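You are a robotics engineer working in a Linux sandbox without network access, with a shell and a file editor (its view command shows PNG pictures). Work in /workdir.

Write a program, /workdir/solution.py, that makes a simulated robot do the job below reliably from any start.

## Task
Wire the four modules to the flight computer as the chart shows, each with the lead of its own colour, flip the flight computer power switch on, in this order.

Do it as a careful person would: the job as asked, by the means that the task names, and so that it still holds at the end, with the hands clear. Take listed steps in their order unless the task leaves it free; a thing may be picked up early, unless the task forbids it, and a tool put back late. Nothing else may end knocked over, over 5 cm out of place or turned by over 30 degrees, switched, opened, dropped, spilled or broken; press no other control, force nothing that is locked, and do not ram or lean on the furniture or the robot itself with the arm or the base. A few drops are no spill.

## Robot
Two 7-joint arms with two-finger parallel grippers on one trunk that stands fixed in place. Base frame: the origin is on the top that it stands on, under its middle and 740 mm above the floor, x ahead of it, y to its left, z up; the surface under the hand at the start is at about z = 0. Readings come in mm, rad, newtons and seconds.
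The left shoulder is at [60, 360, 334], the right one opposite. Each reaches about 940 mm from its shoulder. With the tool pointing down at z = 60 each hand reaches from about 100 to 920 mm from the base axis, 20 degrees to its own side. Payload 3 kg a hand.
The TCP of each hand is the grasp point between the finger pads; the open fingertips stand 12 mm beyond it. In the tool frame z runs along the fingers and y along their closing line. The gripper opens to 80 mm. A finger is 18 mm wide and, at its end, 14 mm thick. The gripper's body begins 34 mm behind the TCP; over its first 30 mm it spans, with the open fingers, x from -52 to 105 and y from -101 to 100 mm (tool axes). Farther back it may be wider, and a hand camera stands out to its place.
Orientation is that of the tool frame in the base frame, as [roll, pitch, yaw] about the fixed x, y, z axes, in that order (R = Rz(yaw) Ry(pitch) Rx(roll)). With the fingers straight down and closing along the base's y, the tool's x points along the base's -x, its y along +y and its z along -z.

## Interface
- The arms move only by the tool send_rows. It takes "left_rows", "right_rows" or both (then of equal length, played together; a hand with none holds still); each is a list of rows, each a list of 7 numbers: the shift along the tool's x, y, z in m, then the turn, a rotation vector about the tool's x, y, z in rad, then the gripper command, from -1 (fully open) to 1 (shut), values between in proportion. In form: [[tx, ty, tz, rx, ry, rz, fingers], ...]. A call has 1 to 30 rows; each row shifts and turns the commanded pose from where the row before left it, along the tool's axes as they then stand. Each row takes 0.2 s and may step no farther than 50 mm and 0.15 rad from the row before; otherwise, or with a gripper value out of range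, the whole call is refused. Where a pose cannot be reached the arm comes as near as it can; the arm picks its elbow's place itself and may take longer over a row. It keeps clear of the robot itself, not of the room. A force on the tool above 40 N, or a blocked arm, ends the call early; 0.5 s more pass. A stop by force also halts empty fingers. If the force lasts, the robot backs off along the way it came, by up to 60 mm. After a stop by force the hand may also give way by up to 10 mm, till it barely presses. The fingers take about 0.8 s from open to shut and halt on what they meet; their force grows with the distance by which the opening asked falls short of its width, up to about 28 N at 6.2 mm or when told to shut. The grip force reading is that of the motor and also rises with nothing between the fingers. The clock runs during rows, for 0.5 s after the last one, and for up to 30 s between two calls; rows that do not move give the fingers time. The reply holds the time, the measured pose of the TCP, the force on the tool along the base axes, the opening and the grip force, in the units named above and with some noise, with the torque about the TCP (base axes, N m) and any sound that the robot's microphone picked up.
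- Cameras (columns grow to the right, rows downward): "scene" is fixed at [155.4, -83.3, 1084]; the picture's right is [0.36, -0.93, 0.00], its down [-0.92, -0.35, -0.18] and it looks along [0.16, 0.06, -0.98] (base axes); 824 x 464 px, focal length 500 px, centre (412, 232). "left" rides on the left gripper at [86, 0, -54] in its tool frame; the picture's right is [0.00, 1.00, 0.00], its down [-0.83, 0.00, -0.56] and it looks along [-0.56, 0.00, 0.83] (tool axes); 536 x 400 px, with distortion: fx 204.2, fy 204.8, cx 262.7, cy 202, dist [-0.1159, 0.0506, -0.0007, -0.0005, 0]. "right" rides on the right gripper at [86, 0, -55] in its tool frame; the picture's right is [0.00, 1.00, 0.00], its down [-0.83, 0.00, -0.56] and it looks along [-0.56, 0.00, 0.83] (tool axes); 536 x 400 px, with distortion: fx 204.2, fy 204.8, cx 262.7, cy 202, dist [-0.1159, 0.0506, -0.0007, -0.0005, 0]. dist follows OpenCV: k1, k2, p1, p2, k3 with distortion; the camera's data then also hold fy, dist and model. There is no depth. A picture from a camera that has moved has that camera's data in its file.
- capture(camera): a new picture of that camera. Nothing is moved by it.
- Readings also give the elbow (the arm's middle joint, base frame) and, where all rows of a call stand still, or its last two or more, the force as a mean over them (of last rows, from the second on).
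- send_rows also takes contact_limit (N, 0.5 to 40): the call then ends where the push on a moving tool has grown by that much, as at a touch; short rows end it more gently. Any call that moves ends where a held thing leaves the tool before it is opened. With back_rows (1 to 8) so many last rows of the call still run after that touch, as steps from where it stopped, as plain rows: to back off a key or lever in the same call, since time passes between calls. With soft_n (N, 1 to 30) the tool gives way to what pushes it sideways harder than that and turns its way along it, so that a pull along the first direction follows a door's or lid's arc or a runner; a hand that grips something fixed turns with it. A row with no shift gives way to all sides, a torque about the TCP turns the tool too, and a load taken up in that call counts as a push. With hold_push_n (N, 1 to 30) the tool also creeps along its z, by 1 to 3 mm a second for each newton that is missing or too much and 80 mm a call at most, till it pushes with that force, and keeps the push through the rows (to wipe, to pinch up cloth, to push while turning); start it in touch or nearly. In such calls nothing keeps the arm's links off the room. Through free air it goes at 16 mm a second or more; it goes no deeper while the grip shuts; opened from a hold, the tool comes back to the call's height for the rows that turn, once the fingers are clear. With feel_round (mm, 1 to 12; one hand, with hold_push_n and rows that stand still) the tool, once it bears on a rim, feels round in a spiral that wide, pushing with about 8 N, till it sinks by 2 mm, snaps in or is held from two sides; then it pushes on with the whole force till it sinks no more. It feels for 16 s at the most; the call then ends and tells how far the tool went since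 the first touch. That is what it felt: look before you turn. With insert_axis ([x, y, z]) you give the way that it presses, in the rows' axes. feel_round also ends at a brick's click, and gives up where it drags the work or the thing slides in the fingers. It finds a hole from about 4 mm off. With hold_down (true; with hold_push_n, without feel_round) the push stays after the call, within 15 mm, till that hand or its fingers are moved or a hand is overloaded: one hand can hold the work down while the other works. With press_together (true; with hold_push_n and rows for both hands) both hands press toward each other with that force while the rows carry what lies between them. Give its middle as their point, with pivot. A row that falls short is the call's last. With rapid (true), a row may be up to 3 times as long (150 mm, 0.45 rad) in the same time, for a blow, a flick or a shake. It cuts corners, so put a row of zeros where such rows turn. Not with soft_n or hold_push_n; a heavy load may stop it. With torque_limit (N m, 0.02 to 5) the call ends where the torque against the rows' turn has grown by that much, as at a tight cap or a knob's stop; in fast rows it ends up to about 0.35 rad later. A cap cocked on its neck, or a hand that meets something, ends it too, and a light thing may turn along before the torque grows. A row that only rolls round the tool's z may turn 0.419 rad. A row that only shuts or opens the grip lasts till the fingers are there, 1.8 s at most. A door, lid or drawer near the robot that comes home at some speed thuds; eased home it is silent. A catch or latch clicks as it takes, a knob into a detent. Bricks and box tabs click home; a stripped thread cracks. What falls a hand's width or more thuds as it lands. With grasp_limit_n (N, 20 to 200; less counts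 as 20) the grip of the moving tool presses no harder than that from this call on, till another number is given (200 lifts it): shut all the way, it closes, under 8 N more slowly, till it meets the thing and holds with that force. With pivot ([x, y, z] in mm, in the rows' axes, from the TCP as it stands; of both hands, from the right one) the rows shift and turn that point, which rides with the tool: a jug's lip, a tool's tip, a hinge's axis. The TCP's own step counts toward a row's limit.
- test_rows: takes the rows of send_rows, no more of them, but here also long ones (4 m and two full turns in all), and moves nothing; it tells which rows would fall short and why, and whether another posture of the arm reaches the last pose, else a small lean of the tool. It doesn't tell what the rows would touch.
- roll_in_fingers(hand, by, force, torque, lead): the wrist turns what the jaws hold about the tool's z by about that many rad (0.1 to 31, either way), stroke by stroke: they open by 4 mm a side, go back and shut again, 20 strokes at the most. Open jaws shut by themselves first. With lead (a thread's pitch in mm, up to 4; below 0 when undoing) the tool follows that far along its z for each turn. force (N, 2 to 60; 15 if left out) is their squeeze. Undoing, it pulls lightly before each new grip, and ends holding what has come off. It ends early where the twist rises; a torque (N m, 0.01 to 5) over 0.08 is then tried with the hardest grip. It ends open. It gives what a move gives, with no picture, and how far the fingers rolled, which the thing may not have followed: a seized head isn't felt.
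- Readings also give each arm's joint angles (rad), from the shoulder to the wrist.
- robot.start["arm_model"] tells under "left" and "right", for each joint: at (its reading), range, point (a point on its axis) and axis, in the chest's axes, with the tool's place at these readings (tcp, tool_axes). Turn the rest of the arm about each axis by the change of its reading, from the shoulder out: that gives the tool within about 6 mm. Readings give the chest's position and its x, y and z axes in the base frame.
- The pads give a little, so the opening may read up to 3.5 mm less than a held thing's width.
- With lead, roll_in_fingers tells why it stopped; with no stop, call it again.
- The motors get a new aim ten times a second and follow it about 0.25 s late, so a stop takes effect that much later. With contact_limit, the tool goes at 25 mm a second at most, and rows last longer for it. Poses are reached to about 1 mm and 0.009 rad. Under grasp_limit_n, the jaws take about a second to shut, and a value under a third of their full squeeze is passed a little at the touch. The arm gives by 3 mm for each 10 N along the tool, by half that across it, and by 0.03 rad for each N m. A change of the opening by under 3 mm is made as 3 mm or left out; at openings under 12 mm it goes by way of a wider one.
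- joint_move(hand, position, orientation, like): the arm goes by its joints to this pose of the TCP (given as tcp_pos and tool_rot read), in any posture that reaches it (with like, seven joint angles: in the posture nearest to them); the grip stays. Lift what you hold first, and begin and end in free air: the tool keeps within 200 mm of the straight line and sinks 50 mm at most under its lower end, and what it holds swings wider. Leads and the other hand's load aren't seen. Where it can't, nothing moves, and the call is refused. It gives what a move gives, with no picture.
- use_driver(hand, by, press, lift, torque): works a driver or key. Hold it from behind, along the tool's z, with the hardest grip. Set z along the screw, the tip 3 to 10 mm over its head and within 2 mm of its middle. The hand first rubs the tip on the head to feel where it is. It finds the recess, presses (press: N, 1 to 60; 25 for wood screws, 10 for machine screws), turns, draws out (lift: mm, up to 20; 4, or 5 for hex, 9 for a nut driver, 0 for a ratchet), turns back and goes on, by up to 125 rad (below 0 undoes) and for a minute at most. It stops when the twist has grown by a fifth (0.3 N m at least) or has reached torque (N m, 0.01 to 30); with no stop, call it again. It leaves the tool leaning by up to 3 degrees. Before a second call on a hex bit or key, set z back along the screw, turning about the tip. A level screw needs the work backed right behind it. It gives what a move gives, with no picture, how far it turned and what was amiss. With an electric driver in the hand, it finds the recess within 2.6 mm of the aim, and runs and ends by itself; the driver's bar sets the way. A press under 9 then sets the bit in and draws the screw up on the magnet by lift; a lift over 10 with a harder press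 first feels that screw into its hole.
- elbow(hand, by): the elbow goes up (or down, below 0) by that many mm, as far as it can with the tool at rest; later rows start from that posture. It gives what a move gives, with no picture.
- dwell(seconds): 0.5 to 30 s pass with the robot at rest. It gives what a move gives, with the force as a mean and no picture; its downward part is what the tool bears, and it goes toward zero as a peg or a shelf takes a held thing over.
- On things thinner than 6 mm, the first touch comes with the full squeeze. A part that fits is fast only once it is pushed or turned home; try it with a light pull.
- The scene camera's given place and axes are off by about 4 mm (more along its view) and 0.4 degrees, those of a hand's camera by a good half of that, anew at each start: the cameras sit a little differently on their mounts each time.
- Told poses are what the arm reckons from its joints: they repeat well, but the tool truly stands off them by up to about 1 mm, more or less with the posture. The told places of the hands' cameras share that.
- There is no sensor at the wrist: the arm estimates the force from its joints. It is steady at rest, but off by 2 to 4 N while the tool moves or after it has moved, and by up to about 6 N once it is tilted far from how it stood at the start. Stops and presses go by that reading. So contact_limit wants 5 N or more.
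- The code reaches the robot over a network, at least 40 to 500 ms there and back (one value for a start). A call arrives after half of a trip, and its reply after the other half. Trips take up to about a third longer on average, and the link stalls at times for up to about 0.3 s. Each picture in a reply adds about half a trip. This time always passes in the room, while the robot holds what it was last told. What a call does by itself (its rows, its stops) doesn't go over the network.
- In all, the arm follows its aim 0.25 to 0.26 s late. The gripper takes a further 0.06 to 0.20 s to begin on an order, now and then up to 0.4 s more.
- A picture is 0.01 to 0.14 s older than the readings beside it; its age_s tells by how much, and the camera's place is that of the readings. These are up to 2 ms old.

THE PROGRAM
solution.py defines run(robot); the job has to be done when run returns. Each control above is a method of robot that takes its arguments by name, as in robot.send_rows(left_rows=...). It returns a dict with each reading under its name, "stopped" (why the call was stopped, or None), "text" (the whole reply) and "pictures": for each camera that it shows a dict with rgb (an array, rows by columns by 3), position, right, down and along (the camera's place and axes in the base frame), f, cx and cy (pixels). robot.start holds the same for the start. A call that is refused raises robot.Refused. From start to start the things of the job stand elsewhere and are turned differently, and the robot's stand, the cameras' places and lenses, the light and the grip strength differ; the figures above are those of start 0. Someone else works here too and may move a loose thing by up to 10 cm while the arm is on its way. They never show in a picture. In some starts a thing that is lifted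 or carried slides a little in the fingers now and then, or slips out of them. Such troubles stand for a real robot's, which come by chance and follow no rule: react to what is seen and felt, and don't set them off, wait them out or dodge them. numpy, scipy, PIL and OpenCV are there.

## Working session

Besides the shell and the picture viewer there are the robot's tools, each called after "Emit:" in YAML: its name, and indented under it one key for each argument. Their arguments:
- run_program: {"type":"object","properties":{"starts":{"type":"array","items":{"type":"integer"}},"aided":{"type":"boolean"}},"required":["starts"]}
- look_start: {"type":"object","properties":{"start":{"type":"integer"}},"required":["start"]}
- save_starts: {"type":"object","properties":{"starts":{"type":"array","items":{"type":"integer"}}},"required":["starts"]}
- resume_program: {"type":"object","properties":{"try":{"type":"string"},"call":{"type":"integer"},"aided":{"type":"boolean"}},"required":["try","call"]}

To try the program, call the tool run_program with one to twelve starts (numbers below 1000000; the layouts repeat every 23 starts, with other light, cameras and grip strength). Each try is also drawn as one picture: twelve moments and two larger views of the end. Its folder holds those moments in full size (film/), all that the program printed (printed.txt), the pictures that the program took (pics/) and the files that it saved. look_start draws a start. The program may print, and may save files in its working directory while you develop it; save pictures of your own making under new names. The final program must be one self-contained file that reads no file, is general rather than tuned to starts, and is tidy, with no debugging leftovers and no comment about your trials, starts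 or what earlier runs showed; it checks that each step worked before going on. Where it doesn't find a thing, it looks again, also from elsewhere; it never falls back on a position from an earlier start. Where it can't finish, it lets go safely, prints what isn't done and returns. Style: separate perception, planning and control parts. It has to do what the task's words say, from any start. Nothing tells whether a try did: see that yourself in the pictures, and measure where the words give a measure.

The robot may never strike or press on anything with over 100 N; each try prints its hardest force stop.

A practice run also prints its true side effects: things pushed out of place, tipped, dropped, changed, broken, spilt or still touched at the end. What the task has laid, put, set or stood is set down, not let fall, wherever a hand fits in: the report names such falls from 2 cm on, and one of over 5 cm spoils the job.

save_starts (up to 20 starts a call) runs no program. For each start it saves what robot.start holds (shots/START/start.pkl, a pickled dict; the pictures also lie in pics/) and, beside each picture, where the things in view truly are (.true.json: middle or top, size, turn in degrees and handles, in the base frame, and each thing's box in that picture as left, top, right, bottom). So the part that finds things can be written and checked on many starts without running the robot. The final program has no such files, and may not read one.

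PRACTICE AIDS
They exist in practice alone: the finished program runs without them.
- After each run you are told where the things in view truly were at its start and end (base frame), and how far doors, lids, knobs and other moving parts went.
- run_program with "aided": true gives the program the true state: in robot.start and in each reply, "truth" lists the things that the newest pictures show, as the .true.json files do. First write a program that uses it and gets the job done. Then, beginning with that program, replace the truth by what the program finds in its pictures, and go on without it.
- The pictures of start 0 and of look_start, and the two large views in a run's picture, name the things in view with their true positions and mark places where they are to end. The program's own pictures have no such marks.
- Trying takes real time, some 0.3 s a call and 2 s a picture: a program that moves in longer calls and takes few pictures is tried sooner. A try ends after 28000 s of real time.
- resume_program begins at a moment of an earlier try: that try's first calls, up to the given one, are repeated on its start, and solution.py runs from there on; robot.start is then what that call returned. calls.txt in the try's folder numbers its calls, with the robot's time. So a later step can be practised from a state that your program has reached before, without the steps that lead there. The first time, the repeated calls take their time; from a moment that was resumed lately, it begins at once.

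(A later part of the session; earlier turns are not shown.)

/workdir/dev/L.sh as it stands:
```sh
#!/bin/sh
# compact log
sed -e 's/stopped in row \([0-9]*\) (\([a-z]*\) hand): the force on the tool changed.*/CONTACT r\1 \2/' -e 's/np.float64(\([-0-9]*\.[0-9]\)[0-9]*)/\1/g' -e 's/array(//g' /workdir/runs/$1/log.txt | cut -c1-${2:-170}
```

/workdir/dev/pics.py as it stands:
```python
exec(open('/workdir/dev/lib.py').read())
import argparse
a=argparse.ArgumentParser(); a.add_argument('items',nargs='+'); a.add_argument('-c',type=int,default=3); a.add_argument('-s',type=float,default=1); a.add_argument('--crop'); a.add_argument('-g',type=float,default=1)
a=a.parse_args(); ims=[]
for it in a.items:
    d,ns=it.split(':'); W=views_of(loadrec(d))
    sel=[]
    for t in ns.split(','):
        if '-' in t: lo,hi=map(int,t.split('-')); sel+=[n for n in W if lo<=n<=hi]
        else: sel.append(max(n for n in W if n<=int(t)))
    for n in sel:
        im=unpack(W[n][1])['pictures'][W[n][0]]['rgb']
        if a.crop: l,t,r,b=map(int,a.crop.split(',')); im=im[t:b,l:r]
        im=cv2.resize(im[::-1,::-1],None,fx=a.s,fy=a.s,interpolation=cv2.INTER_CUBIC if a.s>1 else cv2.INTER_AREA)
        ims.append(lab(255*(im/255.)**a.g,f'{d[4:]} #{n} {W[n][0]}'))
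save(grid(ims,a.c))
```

Emit:
run_program:
  starts: [4,7,10,14,6,15,16,17,19,20,21,22]
  aided: true

```text
start 4: the program ran to its end; ended at 754 s after 445 calls; force stops 1, the hardest at 40 N; side effects: none; picture: runs/021_start4/film.png
truly, at the start (base frame, mm): data lead middle [286.0, 233.0, 3.0]; plug middle [418.0, 273.0, 7.0], turned -100.0 degrees; plug middle [396.0, 151.0, 7.0], turned -100.0 degrees; data lead middle [149.0, -187.0, 3.0]; plug middle [256.0, -101.0, 7.0], turned -78.0 degrees; plug middle [281.0, -223.0, 7.0], turned -78.0 degrees; data lead middle [287.0, 402.0, 3.0]; plug middle [419.0, 443.0, 7.0], turned -99.0 degrees; plug middle [399.0, 321.0, 7.0], turned -99.0 degrees; data lead middle [340.0, -11.0, 3.0]; plug middle [431.0, 92.0, 7.0], turned -68.0 degrees; plug middle [478.0, -23.0, 7.0], turned -68.0 degrees; flight computer power switch middle [497.0, 30.0, 72.0], turned to -0.0 degrees (shut 0.0, open 50.0); wiring chart middle [624.0, 100.0, 171.0], turned -90.0 degrees; propeller balancer test button middle [810.0, 118.0, 197.0], slid to -0.0 (shut 0.0, open 3.0); brushless motor middle [764.0, 362.0, 178.0], turned 70.0 degrees
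truly, at the end (base frame, mm): data lead middle [361.0, 232.0, 9.0]; plug middle [440.0, 410.0, 24.0], turned -90.0 degrees; plug middle [439.0, 53.0, 25.0], turned -93.0 degrees; data lead middle [318.0, 236.0, 9.0]; plug middle [440.0, 290.0, 24.0], turned -90.0 degrees; plug middle [440.0, 180.0, 23.0], turned -90.0 degrees; data lead middle [318.0, -36.0, 9.0]; plug middle [440.0, 20.0, 24.0], turned -90.0 degrees; plug middle [440.0, -90.0, 24.0], turned -90.0 degrees; data lead middle [348.0, -48.0, 10.0]; plug middle [440.0, 116.0, 23.0], turned -89.0 degrees; plug middle [440.0, -210.0, 24.0], turned -90.0 degrees; flight computer power switch middle [513.0, 30.0, 72.0], turned to 49.9 degrees (shut 0.0, open 50.0)
truly, parts that move: flight computer power switch turns from 0 (shut) to 50 (open) degrees: -0 at the start, -0 to 49.9 on the way, 49.9 at the end; propeller balancer test button slides from 0 (shut) to 3 (open) mm: -0 at the start, -0 to -0 on the way, -0 at the end
Done: all leads are wired and the power is on.

start 7: the program ran to its end; ended at 1246 s after 694 calls; force stops 0; side effects: none; picture: runs/021_start7/film.png
truly, at the start (base frame, mm): data lead middle [211.0, 156.0, 5.0]; plug middle [337.0, 211.0, 7.0], turned -93.0 degrees; plug middle [331.0, 87.0, 7.0], turned -91.0 degrees; data lead middle [256.0, -223.0, 3.0]; plug middle [386.0, -178.0, 7.0], turned -98.0 degrees; plug middle [369.0, -301.0, 7.0], turned -98.0 degrees; data lead middle [268.0, 203.0, 3.0]; plug middle [372.0, 311.0, 7.0], turned -68.0 degrees; plug middle [387.0, 192.0, 7.0], turned -61.0 degrees; data lead middle [289.0, 69.0, 3.0]; plug middle [427.0, 63.0, 7.0], turned -117.0 degrees; plug middle [366.0, -44.0, 7.0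], turned -120.0 degrees; flight computer power switch middle [497.0, -20.0, 72.0], turned to -0.0 degrees (shut 0.0, open 50.0); brushless motor middle [764.0, 312.0, 178.0], turned 70.0 degrees; brushless motor middle [756.0, 232.0, 178.0], turned 110.0 degrees; wiring chart middle [624.0, 50.0, 171.0], turned -90.0 degrees
truly, at the end (base frame, mm): data lead middle [362.0, 180.0, 10.0]; plug middle [441.0, 360.0, 24.0], turned -90.0 degrees; plug middle [440.0, 2.0, 24.0], turned -90.0 degrees; data lead middle [319.0, 185.0, 9.0]; plug middle [440.0, 240.0, 24.0], turned -90.0 degrees; plug middle [440.0, 130.0, 24.0], turned -90.0 degrees; data lead middle [318.0, -79.0, 14.0]; plug middle [440.0, -30.0, 25.0], turned -90.0 degrees; plug middle [441.0, -140.0, 24.0], turned -90.0 degrees; data lead middle [353.0, -100.0, 14.0]; plug middle [440.0, -260.0, 24.0], turned -90.0 degrees; plug middle [440.0, 66.0, 24.0], turned -90.0 degrees; flight computer power switch middle [513.0, -20.0, 72.0], turned to 49.9 degrees (shut 0.0, open 50.0)
truly, parts that move: flight computer power switch turns from 0 (shut) to 50 (open) degrees: -0 at the start, -0 to 49.9 on the way, 49.9 at the end; propeller balancer test button slides from 0 (shut) to 3 (open) mm: -0 at the start, -0 to -0 on the way, -0 at the end
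Done: all leads are wired and the power is on.

start 10: the program ran to its end; ended at 817 s after 512 calls; force stops 0; side effects: none; picture: runs/021_start10/film.png
truly, at the start (base frame, mm): data lead middle [223.0, 73.0, 3.0]; plug middle [326.0, 165.0, 7.0], turned -75.0 degrees; plug middle [358.0, 45.0, 7.0], turned -75.0 degrees; data lead middle [259.0, -380.0, 3.0]; plug middle [352.0, -278.0, 7.0], turned -69.0 degrees; plug middle [396.0, -394.0, 7.0], turned -69.0 degrees; data lead middle [301.0, 145.0, 4.0]; plug middle [395.0, 245.0, 7.0], turned -70.0 degrees; plug middle [437.0, 128.0, 7.0], turned -70.0 degrees; data lead middle [295.0, -201.0, 3.0]; plug middle [412.0, -130.0, 7.0], turned -85.0 degrees; plug middle [422.0, -254.0, 7.0], turned -85.0 degrees; flight computer power switch middle [497.0, -70.0, 72.0], turned to -0.0 degrees (shut 0.0, open 50.0); brushless motor middle [756.0, 182.0, 178.0], turned 110.0 degrees; brushless motor middle [764.0, 262.0, 178.0], turned 70.0 degrees; wiring chart middle [624.0, 0.0, 171.0], turned -90.0 degrees
truly, at the end (base frame, mm): data lead middle [362.0, 131.0, 9.0]; plug middle [440.0, 310.0, 24.0], turned -90.0 degrees; plug middle [440.0, -48.0, 24.0], turned -90.0 degrees; data lead middle [318.0, 129.0, 10.0]; plug middle [440.0, 190.0, 24.0], turned -90.0 degrees; plug middle [440.0, 80.0, 24.0], turned -90.0 degrees; data lead middle [365.0, -81.0, 16.0]; plug middle [440.0, -190.0, 25.0], turned -91.0 degrees; plug middle [440.0, -80.0, 25.0], turned -88.0 degrees; data lead middle [348.0, -144.0, 11.0]; plug middle [440.0, 16.0, 24.0], turned -90.0 degrees; plug middle [440.0, -310.0, 24.0], turned -90.0 degrees; flight computer power switch middle [513.0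, -70.0, 72.0], turned to 49.9 degrees (shut 0.0, open 50.0)
truly, parts that move: flight computer power switch turns from 0 (shut) to 50 (open) degrees: -0 at the start, -0 to 49.9 on the way, 49.9 at the end
Done: all leads are wired and the power is on.

start 14: the program ran to its end; ended at 1700 s after 880 calls; force stops 1, the hardest at 40 N; side effects: none; picture: runs/021_start14/film.png
truly, at the start (base frame, mm): data lead middle [275.0, 117.0, 4.0]; plug middle [384.0, 193.0, 7.0], turned -84.0 degrees; plug middle [410.0, 72.0, 7.0], turned -84.0 degrees; data lead middle [285.0, -207.0, 4.0]; plug middle [420.0, -235.0, 7.0], turned -125.0 degrees; plug middle [342.0, -332.0, 7.0], turned -130.0 degrees; data lead middle [250.0, 246.0, 4.0]; plug middle [338.0, 359.0, 7.0], turned -63.0 degrees; plug middle [379.0, 244.0, 7.0], turned -59.0 degrees; data lead middle [270.0, -154.0, 3.0]; plug middle [347.0, -39.0, 7.0], turned -62.0 degrees; plug middle [407.0, -149.0, 7.0], turned -61.0 degrees; flight computer power switch middle [497.0, -70.0, 72.0], turned to -0.0 degrees (shut 0.0, open 50.0); brushless motor middle [764.0, 262.0, 178.0], turned 70.0 degrees; wiring chart middle [624.0, 0.0, 171.0], turned -90.0 degrees; propeller middle [880.0, -210.0, 168.0], turned -2.0 degrees
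truly, at the end (base frame, mm): data lead middle [362.0, 132.0, 9.0]; plug middle [440.0, 310.0, 24.0], turned -90.0 degrees; plug middle [440.0, -48.0, 24.0], turned -90.0 degrees; data lead middle [319.0, 135.0, 9.0]; plug middle [440.0, 190.0, 24.0], turned -90.0 degrees; plug middle [440.0, 80.0, 24.0], turned -90.0 degrees; data lead middle [287.0, -153.0, 6.0]; plug middle [371.0, -79.0, 7.0], turned -89.0 degrees; plug middle [440.0, -190.0, 24.0], turned -90.0 degrees; data lead middle [349.0, -146.0, 9.0]; plug middle [440.0, 16.0, 24.0], turned -90.0 degrees; plug middle [440.0, -310.0, 24.0], turned -91.0 degrees; flight computer power switch middle [497.0, -70.0, 72.0], turned to -0.0 degrees (shut 0.0, open 50.0); wiring chart middle [624.0, 0.0, 171.0], turned -90.0 degrees
truly, parts that move: flight computer power switch turns from 0 (shut) to 50 (open) degrees: -0 at the start, -0 to -0 on the way, -0 at the end
CRASH in play
    self.reply = self.robot.send_rows(**{f'{self.side}_rows': rows[first:first + 30]}, **options)
                 ~~~~~~~~~~~~~~~~~~~~^^^^^^^^^^^^^^^^^^^^^^^^^^^^^^^^^^^^^^^^^^^^^^^^^^^^^^^^^^^^
  File "solution.py", line 1620, in call
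    if (r.get('time_s') or 0) > _CAP: raise SystemExit('time cap')
                                      ^^^^^^^^^^^^^^^^^^^^^^^^^^^^
SystemExit: time cap

start 6: the program ran to its end; ended at 870 s after 492 calls; force stops 1, the hardest at 40 N; side effects: none; picture: runs/021_start6/film.png
truly, at the start (base frame, mm): data lead middle [263.0, 140.0, 3.0]; plug middle [399.0, 159.0, 7.0], turned -109.0 degrees; plug middle [359.0, 42.0, 7.0], turned -109.0 degrees; data lead middle [330.0, -402.0, 3.0]; plug middle [415.0, -294.0, 7.0], turned -65.0 degrees; plug middle [467.0, -407.0, 7.0], turned -65.0 degrees; data lead middle [361.0, 369.0, 3.0]; plug middle [498.0, 362.0, 7.0], turned -120.0 degrees; plug middle [437.0, 254.0, 7.0], turned -120.0 degrees; data lead middle [264.0, -144.0, 3.0]; plug middle [370.0, -56.0, 7.0], turned -77.0 degrees; plug middle [398.0, -177.0, 7.0], turned -77.0 degrees; flight computer power switch middle [497.0, -70.0, 72.0], turned to -0.0 degrees (shut 0.0, open 50.0); brushless motor middle [764.0, 262.0, 178.0], turned 70.0 degrees; brushless motor middle [756.0, 182.0, 178.0], turned 110.0 degrees; propeller middle [880.0, -210.0, 168.0], turned -2.0 degrees
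truly, at the end (base frame, mm): data lead middle [361.0, 132.0, 10.0]; plug middle [440.0, 310.0, 24.0], turned -90.0 degrees; plug middle [440.0, -47.0, 24.0], turned -92.0 degrees; data lead middle [319.0, 129.0, 10.0]; plug middle [440.0, 190.0, 24.0], turned -90.0 degrees; plug middle [440.0, 80.0, 24.0], turned -90.0 degrees; data lead middle [318.0, -137.0, 11.0]; plug middle [440.0, -80.0, 25.0], turned -90.0 degrees; plug middle [440.0, -190.0, 24.0], turned -90.0 degrees; data lead middle [348.0, -146.0, 11.0]; plug middle [440.0, 16.0, 24.0], turned -90.0 degrees; plug middle [440.0, -310.0, 24.0], turned -90.0 degrees; flight computer power switch middle [513.0, -70.0, 72.0], turned to 49.9 degrees (shut 0.0, open 50.0)
truly, parts that move: flight computer power switch turns from 0 (shut) to 50 (open) degrees: -0 at the start, -0 to 49.9 on the way, 49.9 at the end
Done: all leads are wired and the power is on.

start 15: the program ran to its end; ended at 1168 s after 660 calls; force stops 0; side effects: none; picture: runs/021_start15/film.png
truly, at the start (base frame, mm): data lead middle [287.0, 88.0, 3.0]; plug middle [414.0, 142.0, 7.0], turned -94.0 degrees; plug middle [406.0, 18.0, 7.0], turned -94.0 degrees; data lead middle [288.0, -203.0, 3.0]; plug middle [397.0, -108.0, 7.0], turned -82.0 degrees; plug middle [414.0, -231.0, 7.0], turned -82.0 degrees; data lead middle [212.0, 139.0, 4.0]; plug middle [322.0, 222.0, 7.0], turned -80.0 degrees; plug middle [344.0, 100.0, 7.0], turned -80.0 degrees; data lead middle [193.0, -70.0, 3.0]; plug middle [308.0, 6.0, 7.0], turned -83.0 degrees; plug middle [322.0, -118.0, 7.0], turned -83.0 degrees; flight computer power switch middle [497.0, -70.0, 72.0], turned to -0.0 degrees (shut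 0.0, open 50.0); brushless motor middle [764.0, 262.0, 178.0], turned 70.0 degrees; wiring chart middle [624.0, 0.0, 171.0], turned -90.0 degrees; propeller middle [880.0, -210.0, 168.0], turned -2.0 degrees
truly, at the end (base frame, mm): data lead middle [363.0, 131.0, 9.0]; plug middle [440.0, 310.0, 24.0], turned -90.0 degrees; plug middle [440.0, -48.0, 24.0], turned -90.0 degrees; data lead middle [320.0, 120.0, 10.0]; plug middle [440.0, 190.0, 24.0], turned -90.0 degrees; plug middle [440.0, 80.0, 24.0], turned -90.0 degrees; data lead middle [318.0, -137.0, 11.0]; plug middle [440.0, -80.0, 25.0], turned -90.0 degrees; plug middle [440.0, -190.0, 24.0], turned -90.0 degrees; data lead middle [349.0, -146.0, 10.0]; plug middle [440.0, 16.0, 24.0], turned -90.0 degrees; plug middle [440.0, -310.0, 24.0], turned -90.0 degrees; flight computer power switch middle [513.0, -70.0, 72.0], turned to 49.9 degrees (shut 0.0, open 50.0)
truly, parts that move: flight computer power switch turns from 0 (shut) to 50 (open) degrees: -0 at the start, -0 to 49.9 on the way, 49.9 at the end
Done: all leads are wired and the power is on.

start 16: the program ran to its end; ended at 812 s after 514 calls; force stops 0; side effects: none; picture: runs/021_start16/film.png
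truly, at the start (base frame, mm): data lead middle [210.0, 87.0, 3.0]; plug middle [319.0, 177.0, 7.0], turned -75.0 degrees; plug middle [340.0, 55.0, 7.0], turned -75.0 degrees; data lead middle [256.0, -326.0, 3.0]; plug middle [331.0, -210.0, 7.0], turned -60.0 degrees; plug middle [394.0, -318.0, 7.0], turned -60.0 degrees; data lead middle [315.0, 248.0, 6.0]; plug middle [458.0, 256.0, 7.0], turned -121.0 degrees; plug middle [394.0, 149.0, 7.0], turned -121.0 degrees; data lead middle [211.0, -10.0, 5.0]; plug middle [335.0, -26.0, 7.0], turned -132.0 degrees; plug middle [286.0, -136.0, 7.0], turned -125.0 degrees; flight computer power switch middle [497.0, -70.0, 72.0], turned to -0.0 degrees (shut 0.0, open 50.0); brushless motor middle [756.0, 182.0, 178.0], turned 110.0 degrees; brushless motor middle [764.0, 262.0, 178.0], turned 70.0 degrees; wiring chart middle [624.0, 0.0, 171.0], turned -90.0 degrees
truly, at the end (base frame, mm): data lead middle [362.0, 131.0, 9.0]; plug middle [440.0, 310.0, 24.0], turned -90.0 degrees; plug middle [440.0, -48.0, 24.0], turned -91.0 degrees; data lead middle [318.0, 136.0, 10.0]; plug middle [441.0, 190.0, 24.0], turned -90.0 degrees; plug middle [440.0, 80.0, 24.0], turned -90.0 degrees; data lead middle [321.0, -150.0, 13.0]; plug middle [440.0, -80.0, 24.0], turned -90.0 degrees; plug middle [440.0, -190.0, 24.0], turned -90.0 degrees; data lead middle [348.0, -145.0, 9.0]; plug middle [440.0, 16.0, 24.0], turned -89.0 degrees; plug middle [440.0, -310.0, 24.0], turned -90.0 degrees; flight computer power switch middle [513.0, -70.0, 72.0], turned to 49.9 degrees (shut 0.0, open 50.0)
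truly, parts that move: flight computer power switch turns from 0 (shut) to 50 (open) degrees: -0 at the start, -0 to 49.9 on the way, 49.9 at the end
Done: all leads are wired and the power is on.

start 17: the program ran to its end; ended at 45 s after 32 calls; force stops 0; side effects: none; picture: runs/021_start17/film.png
truly, at the start (base frame, mm): data lead middle [374.0, 32.0, 3.0]; plug middle [449.0, 148.0, 7.0], turned -60.0 degrees; plug middle [512.0, 41.0, 7.0], turned -60.0 degrees; data lead middle [249.0, -440.0, 3.0]; plug middle [317.0, -321.0, 7.0], turned -57.0 degrees; plug middle [386.0, -424.0, 7.0], turned -57.0 degrees; data lead middle [172.0, 186.0, 3.0]; plug middle [292.0, 254.0, 7.0], turned -87.0 degrees; plug middle [298.0, 130.0, 7.0], turned -87.0 degrees; data lead middle [237.0, -131.0, 3.0]; plug middle [372.0, -158.0, 7.0], turned -128.0 degrees; plug middle [295.0, -256.0, 7.0], turned -128.0 degrees; flight computer power switch middle [497.0, -170.0, 72.0], turned to -0.0 degrees (shut 0.0, open 50.0); wiring chart middle [624.0, -100.0, 171.0], turned -90.0 degrees; sanding stick middle [845.0, 5.0, 167.0], turned 3.0 degrees; servo middle [870.0, 90.0, 179.0], turned -8.0 degrees
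truly, at the end (base frame, mm): data lead middle [374.0, 32.0, 3.0]; plug middle [449.0, 148.0, 7.0], turned -60.0 degrees; plug middle [512.0, 41.0, 7.0], turned -60.0 degrees; data lead middle [249.0, -440.0, 3.0]; plug middle [317.0, -321.0, 7.0], turned -57.0 degrees; plug middle [386.0, -424.0, 7.0], turned -57.0 degrees; data lead middle [172.0, 186.0, 3.0]; plug middle [292.0, 254.0, 7.0], turned -87.0 degrees; plug middle [298.0, 130.0, 7.0], turned -87.0 degrees; data lead middle [237.0, -131.0, 3.0]; plug middle [372.0, -158.0, 7.0], turned -128.0 degrees; plug middle [295.0, -256.0, 7.0], turned -128.0 degrees; flight computer power switch middle [497.0, -170.0, 72.0], turned to -0.0 degrees (shut 0.0, open 50.0)
truly, parts that move: flight computer power switch turns from 0 (shut) to 50 (open) degrees: -0 at the start, -0 to -0 on the way, -0 at the end
Stopped: the port labels could not be made out.
Not done: no lead is wired.
Not done: the power is not on.

start 19: the program ran to its end; ended at 1174 s after 678 calls; force stops 0; side effects: none; picture: runs/021_start19/film.png
truly, at the start (base frame, mm): data lead middle [203.0, 67.0, 4.0]; plug middle [332.0, 114.0, 7.0], turned -97.0 degrees; plug middle [318.0, -9.0, 7.0], turned -96.0 degrees; data lead middle [346.0, -258.0, 3.0]; plug middle [459.0, -180.0, 7.0], turned -82.0 degrees; plug middle [476.0, -303.0, 7.0], turned -82.0 degrees; data lead middle [319.0, 279.0, 3.0]; plug middle [444.0, 336.0, 7.0], turned -92.0 degrees; plug middle [439.0, 212.0, 7.0], turned -92.0 degrees; data lead middle [280.0, -37.0, 3.0]; plug middle [409.0, 9.0, 7.0], turned -97.0 degrees; plug middle [393.0, -114.0, 7.0], turned -97.0 degrees; flight computer power switch middle [497.0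, -120.0, 72.0], turned to -0.0 degrees (shut 0.0, open 50.0); wiring chart middle [623.0, -63.0, 171.0], turned -90.0 degrees; brushless motor middle [764.0, 212.0, 178.0], turned 70.0 degrees; propeller middle [880.0, -260.0, 168.0], turned -2.0 degrees
truly, at the end (base frame, mm): data lead middle [363.0, 81.0, 9.0]; plug middle [441.0, 260.0, 24.0], turned -90.0 degrees; plug middle [440.0, -98.0, 24.0], turned -90.0 degrees; data lead middle [322.0, 71.0, 26.0]; plug middle [440.0, 30.0, 24.0], turned 90.0 degrees; plug middle [440.0, 140.0, 24.0], turned -90.0 degrees; data lead middle [320.0, -184.0, 12.0]; plug middle [440.0, -130.0, 25.0], turned -90.0 degrees; plug middle [440.0, -240.0, 24.0], turned -90.0 degrees; data lead middle [349.0, -198.0, 9.0]; plug middle [440.0, -34.0, 24.0], turned -90.0 degrees; plug middle [440.0, -360.0, 24.0], turned -90.0 degrees; flight computer power switch middle [513.0, -120.0, 72.0], turned to 49.9 degrees (shut 0.0, open 50.0)
truly, parts that move: flight computer power switch turns from 0 (shut) to 50 (open) degrees: -0 at the start, -0 to 49.9 on the way, 49.9 at the end
Done: all leads are wired and the power is on.

start 20: the program ran to its end; ended at 1611 s after 866 calls; force stops 2, the hardest at 40 N; side effects: none; picture: runs/021_start20/film.png
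truly, at the start (base frame, mm): data lead middle [157.0, 7.0, 3.0]; plug middle [259.0, 100.0, 7.0], turned -75.0 degrees; plug middle [292.0, -20.0, 7.0], turned -75.0 degrees; data lead middle [291.0, -170.0, 3.0]; plug middle [428.0, -181.0, 7.0], turned -121.0 degrees; plug middle [364.0, -287.0, 7.0], turned -121.0 degrees; data lead middle [272.0, 437.0, 3.0]; plug middle [409.0, 422.0, 7.0], turned -123.0 degrees; plug middle [342.0, 318.0, 7.0], turned -123.0 degrees; data lead middle [298.0, -74.0, 5.0]; plug middle [386.0, 28.0, 7.0], turned -68.0 degrees; plug middle [433.0, -87.0, 7.0], turned -68.0 degrees; flight computer power switch middle [497.0, -20.0, 72.0], turned to -0.0 degrees (shut 0.0, open 50.0); brushless motor middle [764.0, 312.0, 178.0], turned 70.0 degrees; wiring chart middle [624.0, 50.0, 171.0], turned -90.0 degrees; propeller middle [880.0, -160.0, 168.0], turned -2.0 degrees
truly, at the end (base frame, mm): data lead middle [362.0, 180.0, 9.0]; plug middle [440.0, 360.0, 24.0], turned -90.0 degrees; plug middle [440.0, 2.0, 24.0], turned -91.0 degrees; data lead middle [319.0, 177.0, 9.0]; plug middle [440.0, 240.0, 24.0], turned -90.0 degrees; plug middle [441.0, 130.0, 24.0], turned -90.0 degrees; data lead middle [318.0, -87.0, 11.0]; plug middle [440.0, -30.0, 25.0], turned -90.0 degrees; plug middle [440.0, -140.0, 24.0], turned -90.0 degrees; data lead middle [349.0, -97.0, 10.0]; plug middle [440.0, 66.0, 24.0], turned -90.0 degrees; plug middle [440.0, -260.0, 24.0], turned -90.0 degrees; flight computer power switch middle [513.0, -20.0, 72.0], turned to 49.9 degrees (shut 0.0, open 50.0)
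truly, parts that move: flight computer power switch turns from 0 (shut) to 50 (open) degrees: -0 at the start, -0 to 49.9 on the way, 49.9 at the end
Done: all leads are wired and the power is on.

start 21: the program ran to its end; ended at 1701 s after 1195 calls; force stops 0; side effects: none; picture: runs/021_start21/film.png
truly, at the start (base frame, mm): data lead middle [279.0, 32.0, 3.0]; plug middle [398.0, 101.0, 7.0], turned -87.0 degrees; plug middle [405.0, -23.0, 7.0], turned -87.0 degrees; data lead middle [334.0, -260.0, 3.0]; plug middle [466.0, -220.0, 7.0], turned -100.0 degrees; plug middle [445.0, -342.0, 7.0], turned -100.0 degrees; data lead middle [167.0, 68.0, 4.0]; plug middle [291.0, 128.0, 7.0], turned -91.0 degrees; plug middle [289.0, 4.0, 7.0], turned -91.0 degrees; data lead middle [201.0, -188.0, 3.0]; plug middle [330.0, -141.0, 7.0], turned -97.0 degrees; plug middle [315.0, -264.0, 7.0], turned -97.0 degrees; flight computer power switch middle [497.0, -170.0, 72.0], turned to -0.0 degrees (shut 0.0, open 50.0); wiring chart middle [624.0, -100.0, 171.0], turned -90.0 degrees; brushless motor middle [764.0, 162.0, 178.0], turned 70.0 degrees; propeller middle [880.0, -310.0, 168.0], turned -2.0 degrees
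truly, at the end (base frame, mm): data lead middle [361.0, 31.0, 10.0]; plug middle [440.0, 210.0, 24.0], turned -90.0 degrees; plug middle [440.0, -147.0, 25.0], turned -92.0 degrees; data lead middle [320.0, 32.0, 10.0]; plug middle [440.0, 90.0, 25.0], turned -90.0 degrees; plug middle [440.0, -20.0, 25.0], turned -90.0 degrees; data lead middle [318.0, -236.0, 11.0]; plug middle [440.0, -180.0, 25.0], turned -90.0 degrees; plug middle [440.0, -290.0, 24.0], turned -90.0 degrees; data lead middle [284.0, -120.0, 6.0]; plug middle [440.0, -84.0, 24.0], turned -90.0 degrees; plug middle [343.0, -109.0, 7.0], turned -37.0 degrees; flight computer power switch middle [497.0, -170.0, 72.0], turned to -0.0 degrees (shut 0.0, open 50.0); wiring chart middle [624.0, -100.0, 171.0], turned -90.0 degrees
truly, parts that move: flight computer power switch turns from 0 (shut) to 50 (open) degrees: -0 at the start, -0 to -0 on the way, -0 at the end
CRASH in play
    self.reply = self.robot.send_rows(**{f'{self.side}_rows': rows[first:first + 30]}, **options)
                 ~~~~~~~~~~~~~~~~~~~~^^^^^^^^^^^^^^^^^^^^^^^^^^^^^^^^^^^^^^^^^^^^^^^^^^^^^^^^^^^^
  File "solution.py", line 1620, in call
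    if (r.get('time_s') or 0) > _CAP: raise SystemExit('time cap')
                                      ^^^^^^^^^^^^^^^^^^^^^^^^^^^^
SystemExit: time cap

start 22: the program ran to its end; ended at 1232 s after 664 calls; force stops 0; side effects: none; picture: runs/021_start22/film.png
truly, at the start (base frame, mm): data lead middle [244.0, 119.0, 3.0]; plug middle [382.0, 126.0, 7.0], turned -114.0 degrees; plug middle [332.0, 13.0, 7.0], turned -114.0 degrees; data lead middle [153.0, -181.0, 3.0]; plug middle [275.0, -118.0, 7.0], turned -90.0 degrees; plug middle [276.0, -242.0, 7.0], turned -90.0 degrees; data lead middle [356.0, 250.0, 3.0]; plug middle [461.0, 339.0, 7.0], turned -76.0 degrees; plug middle [490.0, 219.0, 7.0], turned -76.0 degrees; data lead middle [230.0, 23.0, 4.0]; plug middle [359.0, 70.0, 7.0], turned -96.0 degrees; plug middle [345.0, -53.0, 7.0], turned -96.0 degrees; flight computer power switch middle [497.0, 30.0, 72.0], turned to -0.0 degrees (shut 0.0, open 50.0); wiring chart middle [624.0, 100.0, 171.0], turned -90.0 degrees; brushless motor middle [764.0, 362.0, 178.0], turned 70.0 degrees; propeller middle [880.0, -50.0, 168.0], turned 3.0 degrees
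truly, at the end (base frame, mm): data lead middle [362.0, 231.0, 9.0]; plug middle [440.0, 410.0, 24.0], turned -89.0 degrees; plug middle [439.0, 53.0, 25.0], turned -92.0 degrees; data lead middle [319.0, 235.0, 9.0]; plug middle [440.0, 290.0, 24.0], turned -90.0 degrees; plug middle [440.0, 180.0, 24.0], turned -90.0 degrees; data lead middle [357.0, 18.0, 14.0]; plug middle [440.0, -89.0, 25.0], turned -91.0 degrees; plug middle [440.0, 20.0, 24.0], turned -90.0 degrees; data lead middle [344.0, -54.0, 10.0]; plug middle [438.0, 112.0, 24.0], turned -79.0 degrees; plug middle [440.0, -210.0, 24.0], turned -90.0 degrees; flight computer power switch middle [513.0, 30.0, 72.0], turned to 49.9 degrees (shut 0.0, open 50.0)
truly, parts that move: flight computer power switch turns from 0 (shut) to 50 (open) degrees: -0 at the start, -0 to 49.9 on the way, 49.9 at the end
Done: all leads are wired and the power is on.
```

```bash
cd /workdir; dev/L.sh 021_start17 200; dev/S.sh 021_start14; dev/S.sh 021_start21
```

```text
#32 END 64

#46 gR -5 [378 245] 32 [364 251] 
#71 gL -78 [367 254] 18 [339 276] -0.28
#94 gR -8 [346 279] 31 [339 276] 
#117 bR 15 [346 -38] 28 [314 -49] 
#142 yR 39 [341 -333] -39 [364 -374] -0.28
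#166 yR 20 [365 -375] -27 [389 -449] -0.28
#190 yR 5 [388 -450] -30 [364 -499] -0.28
#215 rR -224 [359 209] -4 [339 151] 
#240 yR -12 [363 -501] -37 [364 -524] -0.28
#263 yR 207 [389 -237] 12 D [363 -267] c268
#287 yR -144 [400 -262] 8 [389 -324] 
#312 yR -41 [390 -325] -4 [364 -374] -0.28 |SB#314 plug does not lie free where it 
#324 yR -28 [357 -516] -42 [389 -524] -0.28
#347 yR -64 [392 -324] -10 [389 -374] 
#369 yR 12 [383 -520] -31 [389 -524] 
#393 yR 0 [392 -373] -17 [389 -399] 
#416 yR 13 [392 -401] -16 [389 -424] 
#439 gR -57 [343 273] 37 [339 301] 
#465 rL -232 [349 164] -32 [339 151] 
#488 gR 30 [344 299] 42 [339 276] 
#512 gR -20 [352 282] 32 [339 276] 
#536 rR 4 [408 74] -6 E 0.14 |pOK
#561 yR 29 [383 -519] -25 [389 -524] 
#585 rL 8 [393 164] -2 red-m 0.28 |pOK t!
#613 gs gR 272 [306 149] 9 D [170 185]
#641 gR -31 [353 191] -4 [314 251] 
#664 bL 0 [294 -105] 65 C 0 |pOK
#692 bL 227 [368 -238] -13 D [328 -238]
#718 bR 0 [408 -249] -6 blue-m 0 |pOK t! t! t! t! t! t! t! t!
#754 yR 505 [293 -208] 9 D [194 -34] <#759 stopped in row 6 (right hand): force on tool passe>
#777 yL 26 [334 -105] -39 yellow-m 0.28 |pOK
#807 yL 0 [271 -158] -86 A 0 |pOK
#839 gR 32 [314 251] 3 green-m 0 |pOK
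#866 gR 100 [248 171] 79 [372 -79] 

#50 yR 250 [384 -204] -7 D [314 -164] c55 c63
#76 yR 260 [395 -332] 9 D [355 -340]
#98 yR -327 [410 -329] 12 [389 -550] .28
#120 gR -157 [288 3] -3 [239 -75]  t!
#144 yR -238 [387 -183] 35 [389 -475] .28
#171 bR -95 [332 -140] 7 [364 -200] 
#196 gL -34 [291 127] 4 [315 225] -0.28
#222 gL -76 [241 -73] -55 [189 -100] 
#246 bR -23 [362 -199]  [364 -275] -0.28
#269 bL -24 [365 -275] -12 [364 -200] 
#295 bR -21 [365 -199]  [364 -275] -0.28
#318 yR 244 [352 -448] -33 D [339 -486] c323
#343 bL -30 [364 -275] -12 [364 -200] 
#367 rR 4 [405 -24] 3 E 0.14 |pOK
#395 rL 8 [398 98] 24 red-m 0.28 |pOK
#419 bL -58 [365 -199]  [364 25] 
#444 yR -234 [381 -541] -16 [389 -625] 
#466 yR 258 [365 -427] -31 D [316 -514]
#488 yR -99 [400 -497] 3 [339 -525] -0.28
#510 yR -163 [367 -526] -27 [314 -525] -0.28
#532 bL -72 [353 -20] 63 [364 0] .28
#558 yR -224 [353 -525] -52 [314 -525] -0.28
#584 bL -129 [364 -3] 39 [290 50] 
#607 gs yR -336 [335 -568] -46 [364 -625] 
#629 bL -127 [301 22] 63 [265 50] 
#654 yR 249 [342 -437] -53 D [320 -492] c659
#678 bR 0 [291 51] 60 C 0 |pOK t! t! t! t! t! t! t! t! t! t! t! t! t! t! t! t! t! t! t! t! t! t! t! t! t! t! t! t! |SB#735 blue lead is out of reach t! t! t!
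#746 bL 272 [231 -249] -71 D [175 -166] <#748 left hand out of reach, approached as far as arm c> |SB#748 left arm was stopped on its way t! t! t! t! t! t! t! t! t! t! t! t! t! t! t! t! t! t! t! t! t! t! t! t! t! t! t! t! |SB#788 blue lead is out of reach t! t! t! t! t! t! t! t! t! t! t! t! t! t! t! t! t! t! t! t! t! t! t! t! t! t! t! t! |SB#826 blue lead is out of reach t! t! t! t! t! t! t! t! t! t! t! t! t! t! t! t! t! t! t! t! t! t! t! t! t! t! t! t! |SB#867 blue lead is out of reach t! t! t! t! t! t! t!
#888 bL 273 [231 -249] -69 D [174 -166] <#890 left hand out of reach, approached as far as arm c> |SB#890 left arm was stopped on its way t! t! t! t! t! t! t! t! t! t! t! t! t! t! t! t! t! t! t! t! t! t! t! t! t! t! t! t! |SB#933 blue lead is out of reach
#948 yR 167 [372 -513] -32 [387 62] 
#973 yL 14 [387 62] 44 yellow-m 0.28 |pOK t!
#1003 yL 242 [295 -205] -85 D [290 -125]
#1029 yL 227 [287 -125] -56 D [247 -81] c1035
#1056 yL 233 [293 -119] -48 D [257 -103]
#1079 yL 1 [292 -123] -30 A 0 |pOK
#1107 gL 55 [190 -97] -49 green-m 0.28 |pOK
#1138 gR 100 [245 71] 89 [386 -222] 
#1163 gR 2 [385 -220] -3 F boot |pOK
#1192 bR 4 [344 -107] 53 blue-m 0
```

```bash
cd /workdir && for s in 4 7 10 6 15; do echo; echo == $s; dev/S.sh 021_start$s 40 | sed 's/\( t!\)\{3,\}/ t!!!/g' | tr '\n' ';'; done
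```

```text
== 4
;#46 bL 272 [299 -73] -28 D [140 -61] <#51 stopped in row 6 (left hand): force on t>;#72 yR -163 [257 -101] 9 [189 100] -0.28;#94 gL -73 [418 445] -10 [389 550] .28;#118 gL -255 [399 323] -14 [389 450] ;#143 rL 4 [397 152] -10 E 0.14 c157 |p[-7.9 -0.8 -1.5] |f[-4.5 0.2 0.4] |r[-3.8 -0.5 -2 ] |r[-3.1 -1.1 -3.8] |r[-2.9 -0.4 -2.5] |rOK;#174 rL 8 [420 272] 14 red-m 0.28 |pOK;#202 bR 0 [323 -63] 10 blue-m 0 |pOK;#229 yL -48 [278 -213] -40 [315 -250] ;#254 bL 0 [329 47] 46 C 0 |pOK;#280 gs yR 49 [197 93] 70 yellow-m 0.28 |pOK;#308 gs yL 0 [283 -60] -85 A 0 |pOK;#335 gL 151 [387 450] 8 green-m 0 |pOK;#362 gR 101 [260 280] 78 [373 20] ;#385 gL 0 [373 22]  F boot |pOK <#437 heard: click> |#445 END 1262;
== 7
;#47 yL -165 [387 -177] -6 [290 -225] ;#70 rR -38 [332 87] -2 [315 -75]  t! t!;#94 rR -9 [338 206] 28 [240 300] -0.28 <#108 right hand out of reach, approached as f> <#111 right hand out of reach, approached as f>;#121 gL 32 [388 192] 30 [365 50] .28;#143 bR 355 [353 100] -29 D [296 -91] c148 c156;#169 bL -744 [378 -87] -44 [365 -225] .28;#194 gL -317 [372 310] 24 [389 525] -0.28 t!!!;#223 gL -316 [318 162] -62 [390 375] -0.28;#247 yL -25 [292 -224] -2 [215 -250] ;#272 gL 75 [390 374] 4 [390 400] ;#301 rL 4 [288 -65] -34 E 0.14 |pOK;#327 rR 108 [256 288] 68 [373 164]  <#333 right hand out of reach, approached as f> |SB#333 right arm was stopped on its way;#343 rR 210 [241 251] 71 D [240 211];#369 rR 108 [264 242] 54 [373 164] ;#391 yL 37 [243 -241] -12 [215 -250] ;#417 rL 8 [372 164] 7 red-m 0.28 |pOK;#444 bL 0 [335 -94] 46 C 0 |pOK;#471 bR 0 [319 -53] -96 blue-m 0 |pOK;#496 yL 198 [203 -234] -10 D [231 -204];#518 yL 45 [270 -207] -4 yellow-m 0.28 |pOK;#549 yL 0 [300 -110] -82 A 0 |pOK;#579 gL 95 [390 399] 5 green-m 0 |pOK;#607 gR 100 [257 225] 78 [387 -30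] ;#633 gR 0 [388 -29] -3 F boot |held [2.8 -0.0 0.7] [0.1 -0.4 -0.4 ] 0.8 6.2 |pOK <#686 heard: click> |#694 END 2381;
== 10
;#46 gR 257 [384 110] 17 D [178 188];#71 yL -103 [353 -278] 21 [239 -75] ;#96 gL -48 [387 246] -16 [390 475] ;#120 gR -114 [239 178] -18 [214 250] ;#146 gR 15 [240 233] -23 [214 250]  <#156 right hand out of reach, approached as f> t!;#171 gR 33 [238 234] -27 [214 250] -0.28;#196 rR 4 [357 46] 14 E 0.14 |pOK;#224 rL 9 [315 183] 40 red-m 0.28 |pOK;#254 bL 0 [412 -131] 5 C 0 |pOK;#280 bR 52 [421 -251] -27 blue-m 0.28 |held [0 0 0] [0 0 0] 0.0 19.5 c294 <#297 right hand out of reach, approached as f>;#307 bR 52 [385 -316] -53 blue-m 0.28 |pOK;#333 yL 42 [240 -72] 50 yellow-m 0.28 |pOK <#352 left hand out of reach, approached as fa> <#353 left hand out of reach, approached as fa> <#354 left hand out of reach, approached as fa> <#355 left hand out of reach, approached as fa>;#364 yL 0 [304 -185] -78 A 0 |pOK t!!!;#405 gL 111 [382 469] 19 [372 -80]  <#419 heard: thud>;#429 gR 4 [352 -43] -59 green-m 0.14 |pOK;#454 gR 0 [205 -25] -64 F boot |pOK <#504 heard: click> |#512 END 1564;
== 6
;#46 gL 298 [407 413] -30 D [264 581] c51;#71 yR 21 [469 -407] 24 [391 -500] .28;#96 yL -14 [417 -294] 20 [391 -325] .28;#119 yR 38 [392 -325] 2 [391 -425] -0.28;#141 rR 4 [359 41] -19 E 0.14 |pOK;#168 bR -12 [371 -56] 14 [365 -100]  <#175 stopped in row 1 (right hand): force on >;#190 rL 200 [373 119] 23 D [338 167];#215 rL 8 [375 167] 29 red-m 0.28 |pOK;#243 bR 0 [399 -177] 13 blue-m 0 |pOK;#270 bL 0 [380 -104] 19 C 0 |pOK;#297 yR 171 [393 -424] -9 [387 134] ;#323 yL 15 [387 134] 29 yellow-m 0.28 |pOK;#352 yL 0 [295 -143] -75 A 0 |pOK;#381 gL 126 [369 338] -41 green-m 0 |pOK;#407 gR 100 [242 170] 86 [373 -136] ;#433 gR 0 [374 -135] -4 F boot |pOK <#484 heard: click> |#492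 END 1414;
== 15
;#46 gR -182 [344 100] 9 [190 150] ;#69 yL -151 [399 -108] 7 [290 -175] ;#92 bR -134 [307 6] 6 [290 -50] ;#114 gR -124 [319 223] -7 [290 300] ;#141 yR -71 [415 -231] 15 [390 -525] .28 t!!!;#170 yR -118 [296 -179] 65 [390 -350] -0.28;#193 rL -50 [406 18] -4 [365 25] ;#215 rL -54 [366 24] 8 [340 50] ;#237 rL -56 [343 48] 23 [315 50] ;#260 rL -52 [321 49] 28 [315 50] ;#284 rL -45 [415 141] 6 [365 200] ;#309 rL -26 [367 200] 19 [315 225] -0.28;#334 rR 189 [312 27] 22 D [336 -5];#359 rR 4 [377 3] 6 E 0.14 |pOK;#385 rR 203 [298 193] 51 D [258 200];#410 bs rR 19 [288 224] 58 red-m 0.28 |pOK;#436 bR 0 [324 -117] 7 blue-m 0 |pOK;#463 bL 0 [294 -52] 55 C 0 |pOK;#490 yR 183 [391 -349] -1 [387 176] -0.28;#515 yL 0 [310 -218] -86 A 0 |pOK;#543 yR 18 [384 176] 7 yellow-m 0.28 |pOK;#571 gR 21 [147 94] -52 green-m 0 |pOK;#598 gR 0 [278 175] 75 F boot |held [3.1 -0.1 0.8 ] [0.0 -0.4 -0.2] 0.7 6.2 |pOK <#652 heard: click> |#660 END 2541;
```

```bash
cd /workdir && for s in 16 19 20 22; do echo; echo == $s; dev/S.sh 021_start$s 40 | sed 's/\( t!\)\{3,\}/ t!!!/g' | tr '\n' ';'; done; python3 dev/pics.py 021_start17:9,11,13,15,17,19 -c 3 -s 1
```

```text
== 16
;#46 bR -673 [334 -25] -42 [239 -51] ;#68 gR 273 [368 299] -19 D [278 343] t! t!;#95 yL -65 [333 -211] 29 [239 -276] -0.28;#122 rR 4 [339 54] 15 E 0.14 |pOK;#148 gR -280 [393 148] -31 [315 274] .28;#173 bR 22 [240 -51] -2 [239 -76]  t!!!;#201 rL 8 [321 178] 37 red-m 0.28 |pOK t!!!;#231 bL 0 [240 -75] -4 C 0 |pOK;#261 yR 50 [395 -318] 29 [389 -351] ;#283 bR 27 [287 -138] -29 blue-m 0 |pOK t! t!;#312 yL 143 [250 -266] 39 [387 189] -0.28;#337 yL 0 [306 -190] -81 A 0 |pOK;#366 yR 18 [386 189] 10 yellow-m 0.28 |pOK;#398 gR 28 [314 274] 3 green-m 0 |pOK;#430 gR 100 [269 168] 68 [372 -81] ;#454 gR 0 [372 -81] -3 F boot c469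 |p[-1.6 -0.1 -1 ] |fOK <#506 heard: click> |#514 END 1381;
== 19
 t!!!;#54 yL 261 [393 -190] 6 D [174 -217];#80 gs yR -123 [419 -301] 12 [389 -525] .28;#103 rL -31 [318 -9] -7 [289 -150] ;#128 bR -434 [394 -115] -8 [389 -450] ;#152 gs bR 289 [345 -419] -43 D [325 -618] c157 c165 t!!!;#183 yL -3 [253 -230] 49 [214 -250] -0.28 t!;#206 ys bL -294 [297 -228] 77 [189 -200] -0.28;#232 rL -23 [308 -275] -55 [314 -250]  t!;#257 bL -46 [207 -177] 47 [364 -300]  t!!!;#284 gL 104 [442 337] -6 [389 475] .28;#306 gR 230 [387 234] -20 D [274 274] t!!!;#336 rL 9 [319 -252] -34 E 0.14 |pOK t!!!;#365 rR 8 [333 109] 41 red-m 0.28 |pOK t!!!;#392 bR 38 [333 -516] -19 blue-m 0 |pOK t!!!;#426 bL 39 [366 -296] -28 C 0 |pOK t!!!;#469 yR 223 [319 -561] -20 [288 30] -0.28;#494 yL 8 [286 30] 33 yellow-m 0.28 |pOK;#522 yL 0 [248 -155] -55 A 0 |pOK;#551 gR 65 [328 272] -1 green-m 0 |pOK;#579 gR 0 [263 120] 82 F boot |SB#582 plug does not lie free where it ;#592 gL 245 [249 23] 87 D [160 -58];#617 gR 0 [217 6] 66 F boot |pOK <#670 heard: click> |#678 END 2392;
== 20
 t!!!;#49 bR -171 [434 -87] 21 [390 -225] .28 |SB#51 plug does not lie free where it  t! t!;#63 gR 11 [342 317] -32 [265 300] -0.28 t! t!;#92 bL -40 [388 28] 23 [365 375] ;#117 yL 241 [383 -153] -11 D [226 -179] t!;#140 rR 199 [239 -11] 23 D [284 -51] <#145 stopped in row 8 (right hand): force on >;#165 rR 205 [284 -51] 20 D [327 -118];#190 bL -585 [372 -132] -70 [190 -150] .28 |SB#192 plug does not lie free where it ;#202 bL -591 [372 -132] -70 [190 -150] .28 |SB#204 plug does not lie free where it  t! t!;#219 rR 201 [340 -113] 9 D [280 -113] <#224 stopped in row 6 (right hand): force on >;#242 bR 289 [289 -67] -66 D [164 114];#269 bR -17 [225 79] -34 [190 100] ;#294 bR 13 [196 95] -32 [290 225] ;#319 bR 38 [341 296] 18 [315 300] ;#343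 gL -34 [408 421] -18 [390 500] ;#369 gL -46 [387 500] -1 [365 575]  t!;#393 bR 14 [291 224] 18 [240 250]  t!!!;#420 rL 4 [319 -82] 19 E 0.14 |pOK t!!!;#450 rL 8 [294 86] 12 red-m 0.28 |pOK;#476 bR -46 [242 249] 26 [365 -75]  t!;#499 bR -35 [366 -74] -38 [365 -125] ;#523 bR -62 [268 276] 67 [215 250]  |SB#525 plug does not lie free where it ;#537 bR -16 [366 -124] -39 [365 -175] ;#561 bR -55 [277 228] 69 [190 225]  |SB#564 plug does not lie free where it ;#574 bR 71 [365 -174] -38 [390 -225] ;#598 bR -76 [291 177] 72 [215 175] ;#621 gR -117 [296 135] -67 [315 275] ;#644 bR 3 [216 177] 38 C 0 |pOK;#668 bR 0 [336 -135] -16 blue-m 0 c682 |p[-6.4 -0 -0.2] |fOK;#695 yL 41 [276 -161] 18 yellow-m 0.28 |pOK;#724 yL 0 [303 -115] -81 A 0 |pOK;#751 gR 58 [317 273] -17 green-m 0 |pOK;#781 gR 100 [242 220] 86 [373 -30] ;#806 gR 0 [373 -27] -2 F boot |pOK <#858 heard: click> |#866 END 2620;
== 22
;#46 gR 274 [379 194] 13 D [180 219];#68 bL -429 [359 71] -6 [265 0] ;#96 yL -155 [276 -117] -2 [190 -175] ;#118 gL -65 [383 320] 1 [314 625] -0.28 t!!!;#147 rL 4 [332 14] -24 E 0.14 c163 |p[-1.8 -0.2 -0.4] |fOK t! t!;#178 gR -65 [290 259] -68 [190 225] -0.28 t! t!;#204 gR 17 [219 204] -53 [190 225] -0.28 t! t!;#234 gR 30 [216 209] -42 [190 225] -0.28 c244;#256 rL 8 [382 127] -24 red-m 0.28 |pOK;#286 bR 0 [343 -54] 9 blue-m 0 |pOK;#312 bL 0 [272 2] 50 C 0 c328 |p[-3.5 -0.4 -0.8] |f[-3.3 0.7 -0.1] |rOK;#342 yR 51 [316 -57] 12 yellow-m 0.28 |SB#344 plug does not lie free where it  t! t!;#357 gR 34 [218 205] -45 [190 225] -0.28;#382 yR 193 [277 -65] 10 D [218 -55] <#390 heard: pop>;#412 ys yL 200 [232 -51] 18 D [173 4];#434 bR 4 [389 -150] -38 blue-m 0.14 |pOK;#462 yR 49 [201 17] 31 yellow-m 0.28 c479 |p[-8.1 0.3 -0.1] |fOK;#493 yL 0 [258 -57] -87 A 0 |pOK t!!!;#527 gL 154 [297 587] 54 [373 6] -0.28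;#550 gR 4 [370 6] -45 green-m 0.14 |pOK t!!!;#578 gR 236 [203 135] 31 D [238 41];#604 gL 0 [236 -12] -77 F boot |pOK <#656 heard: click> |#664 END 2413;
```

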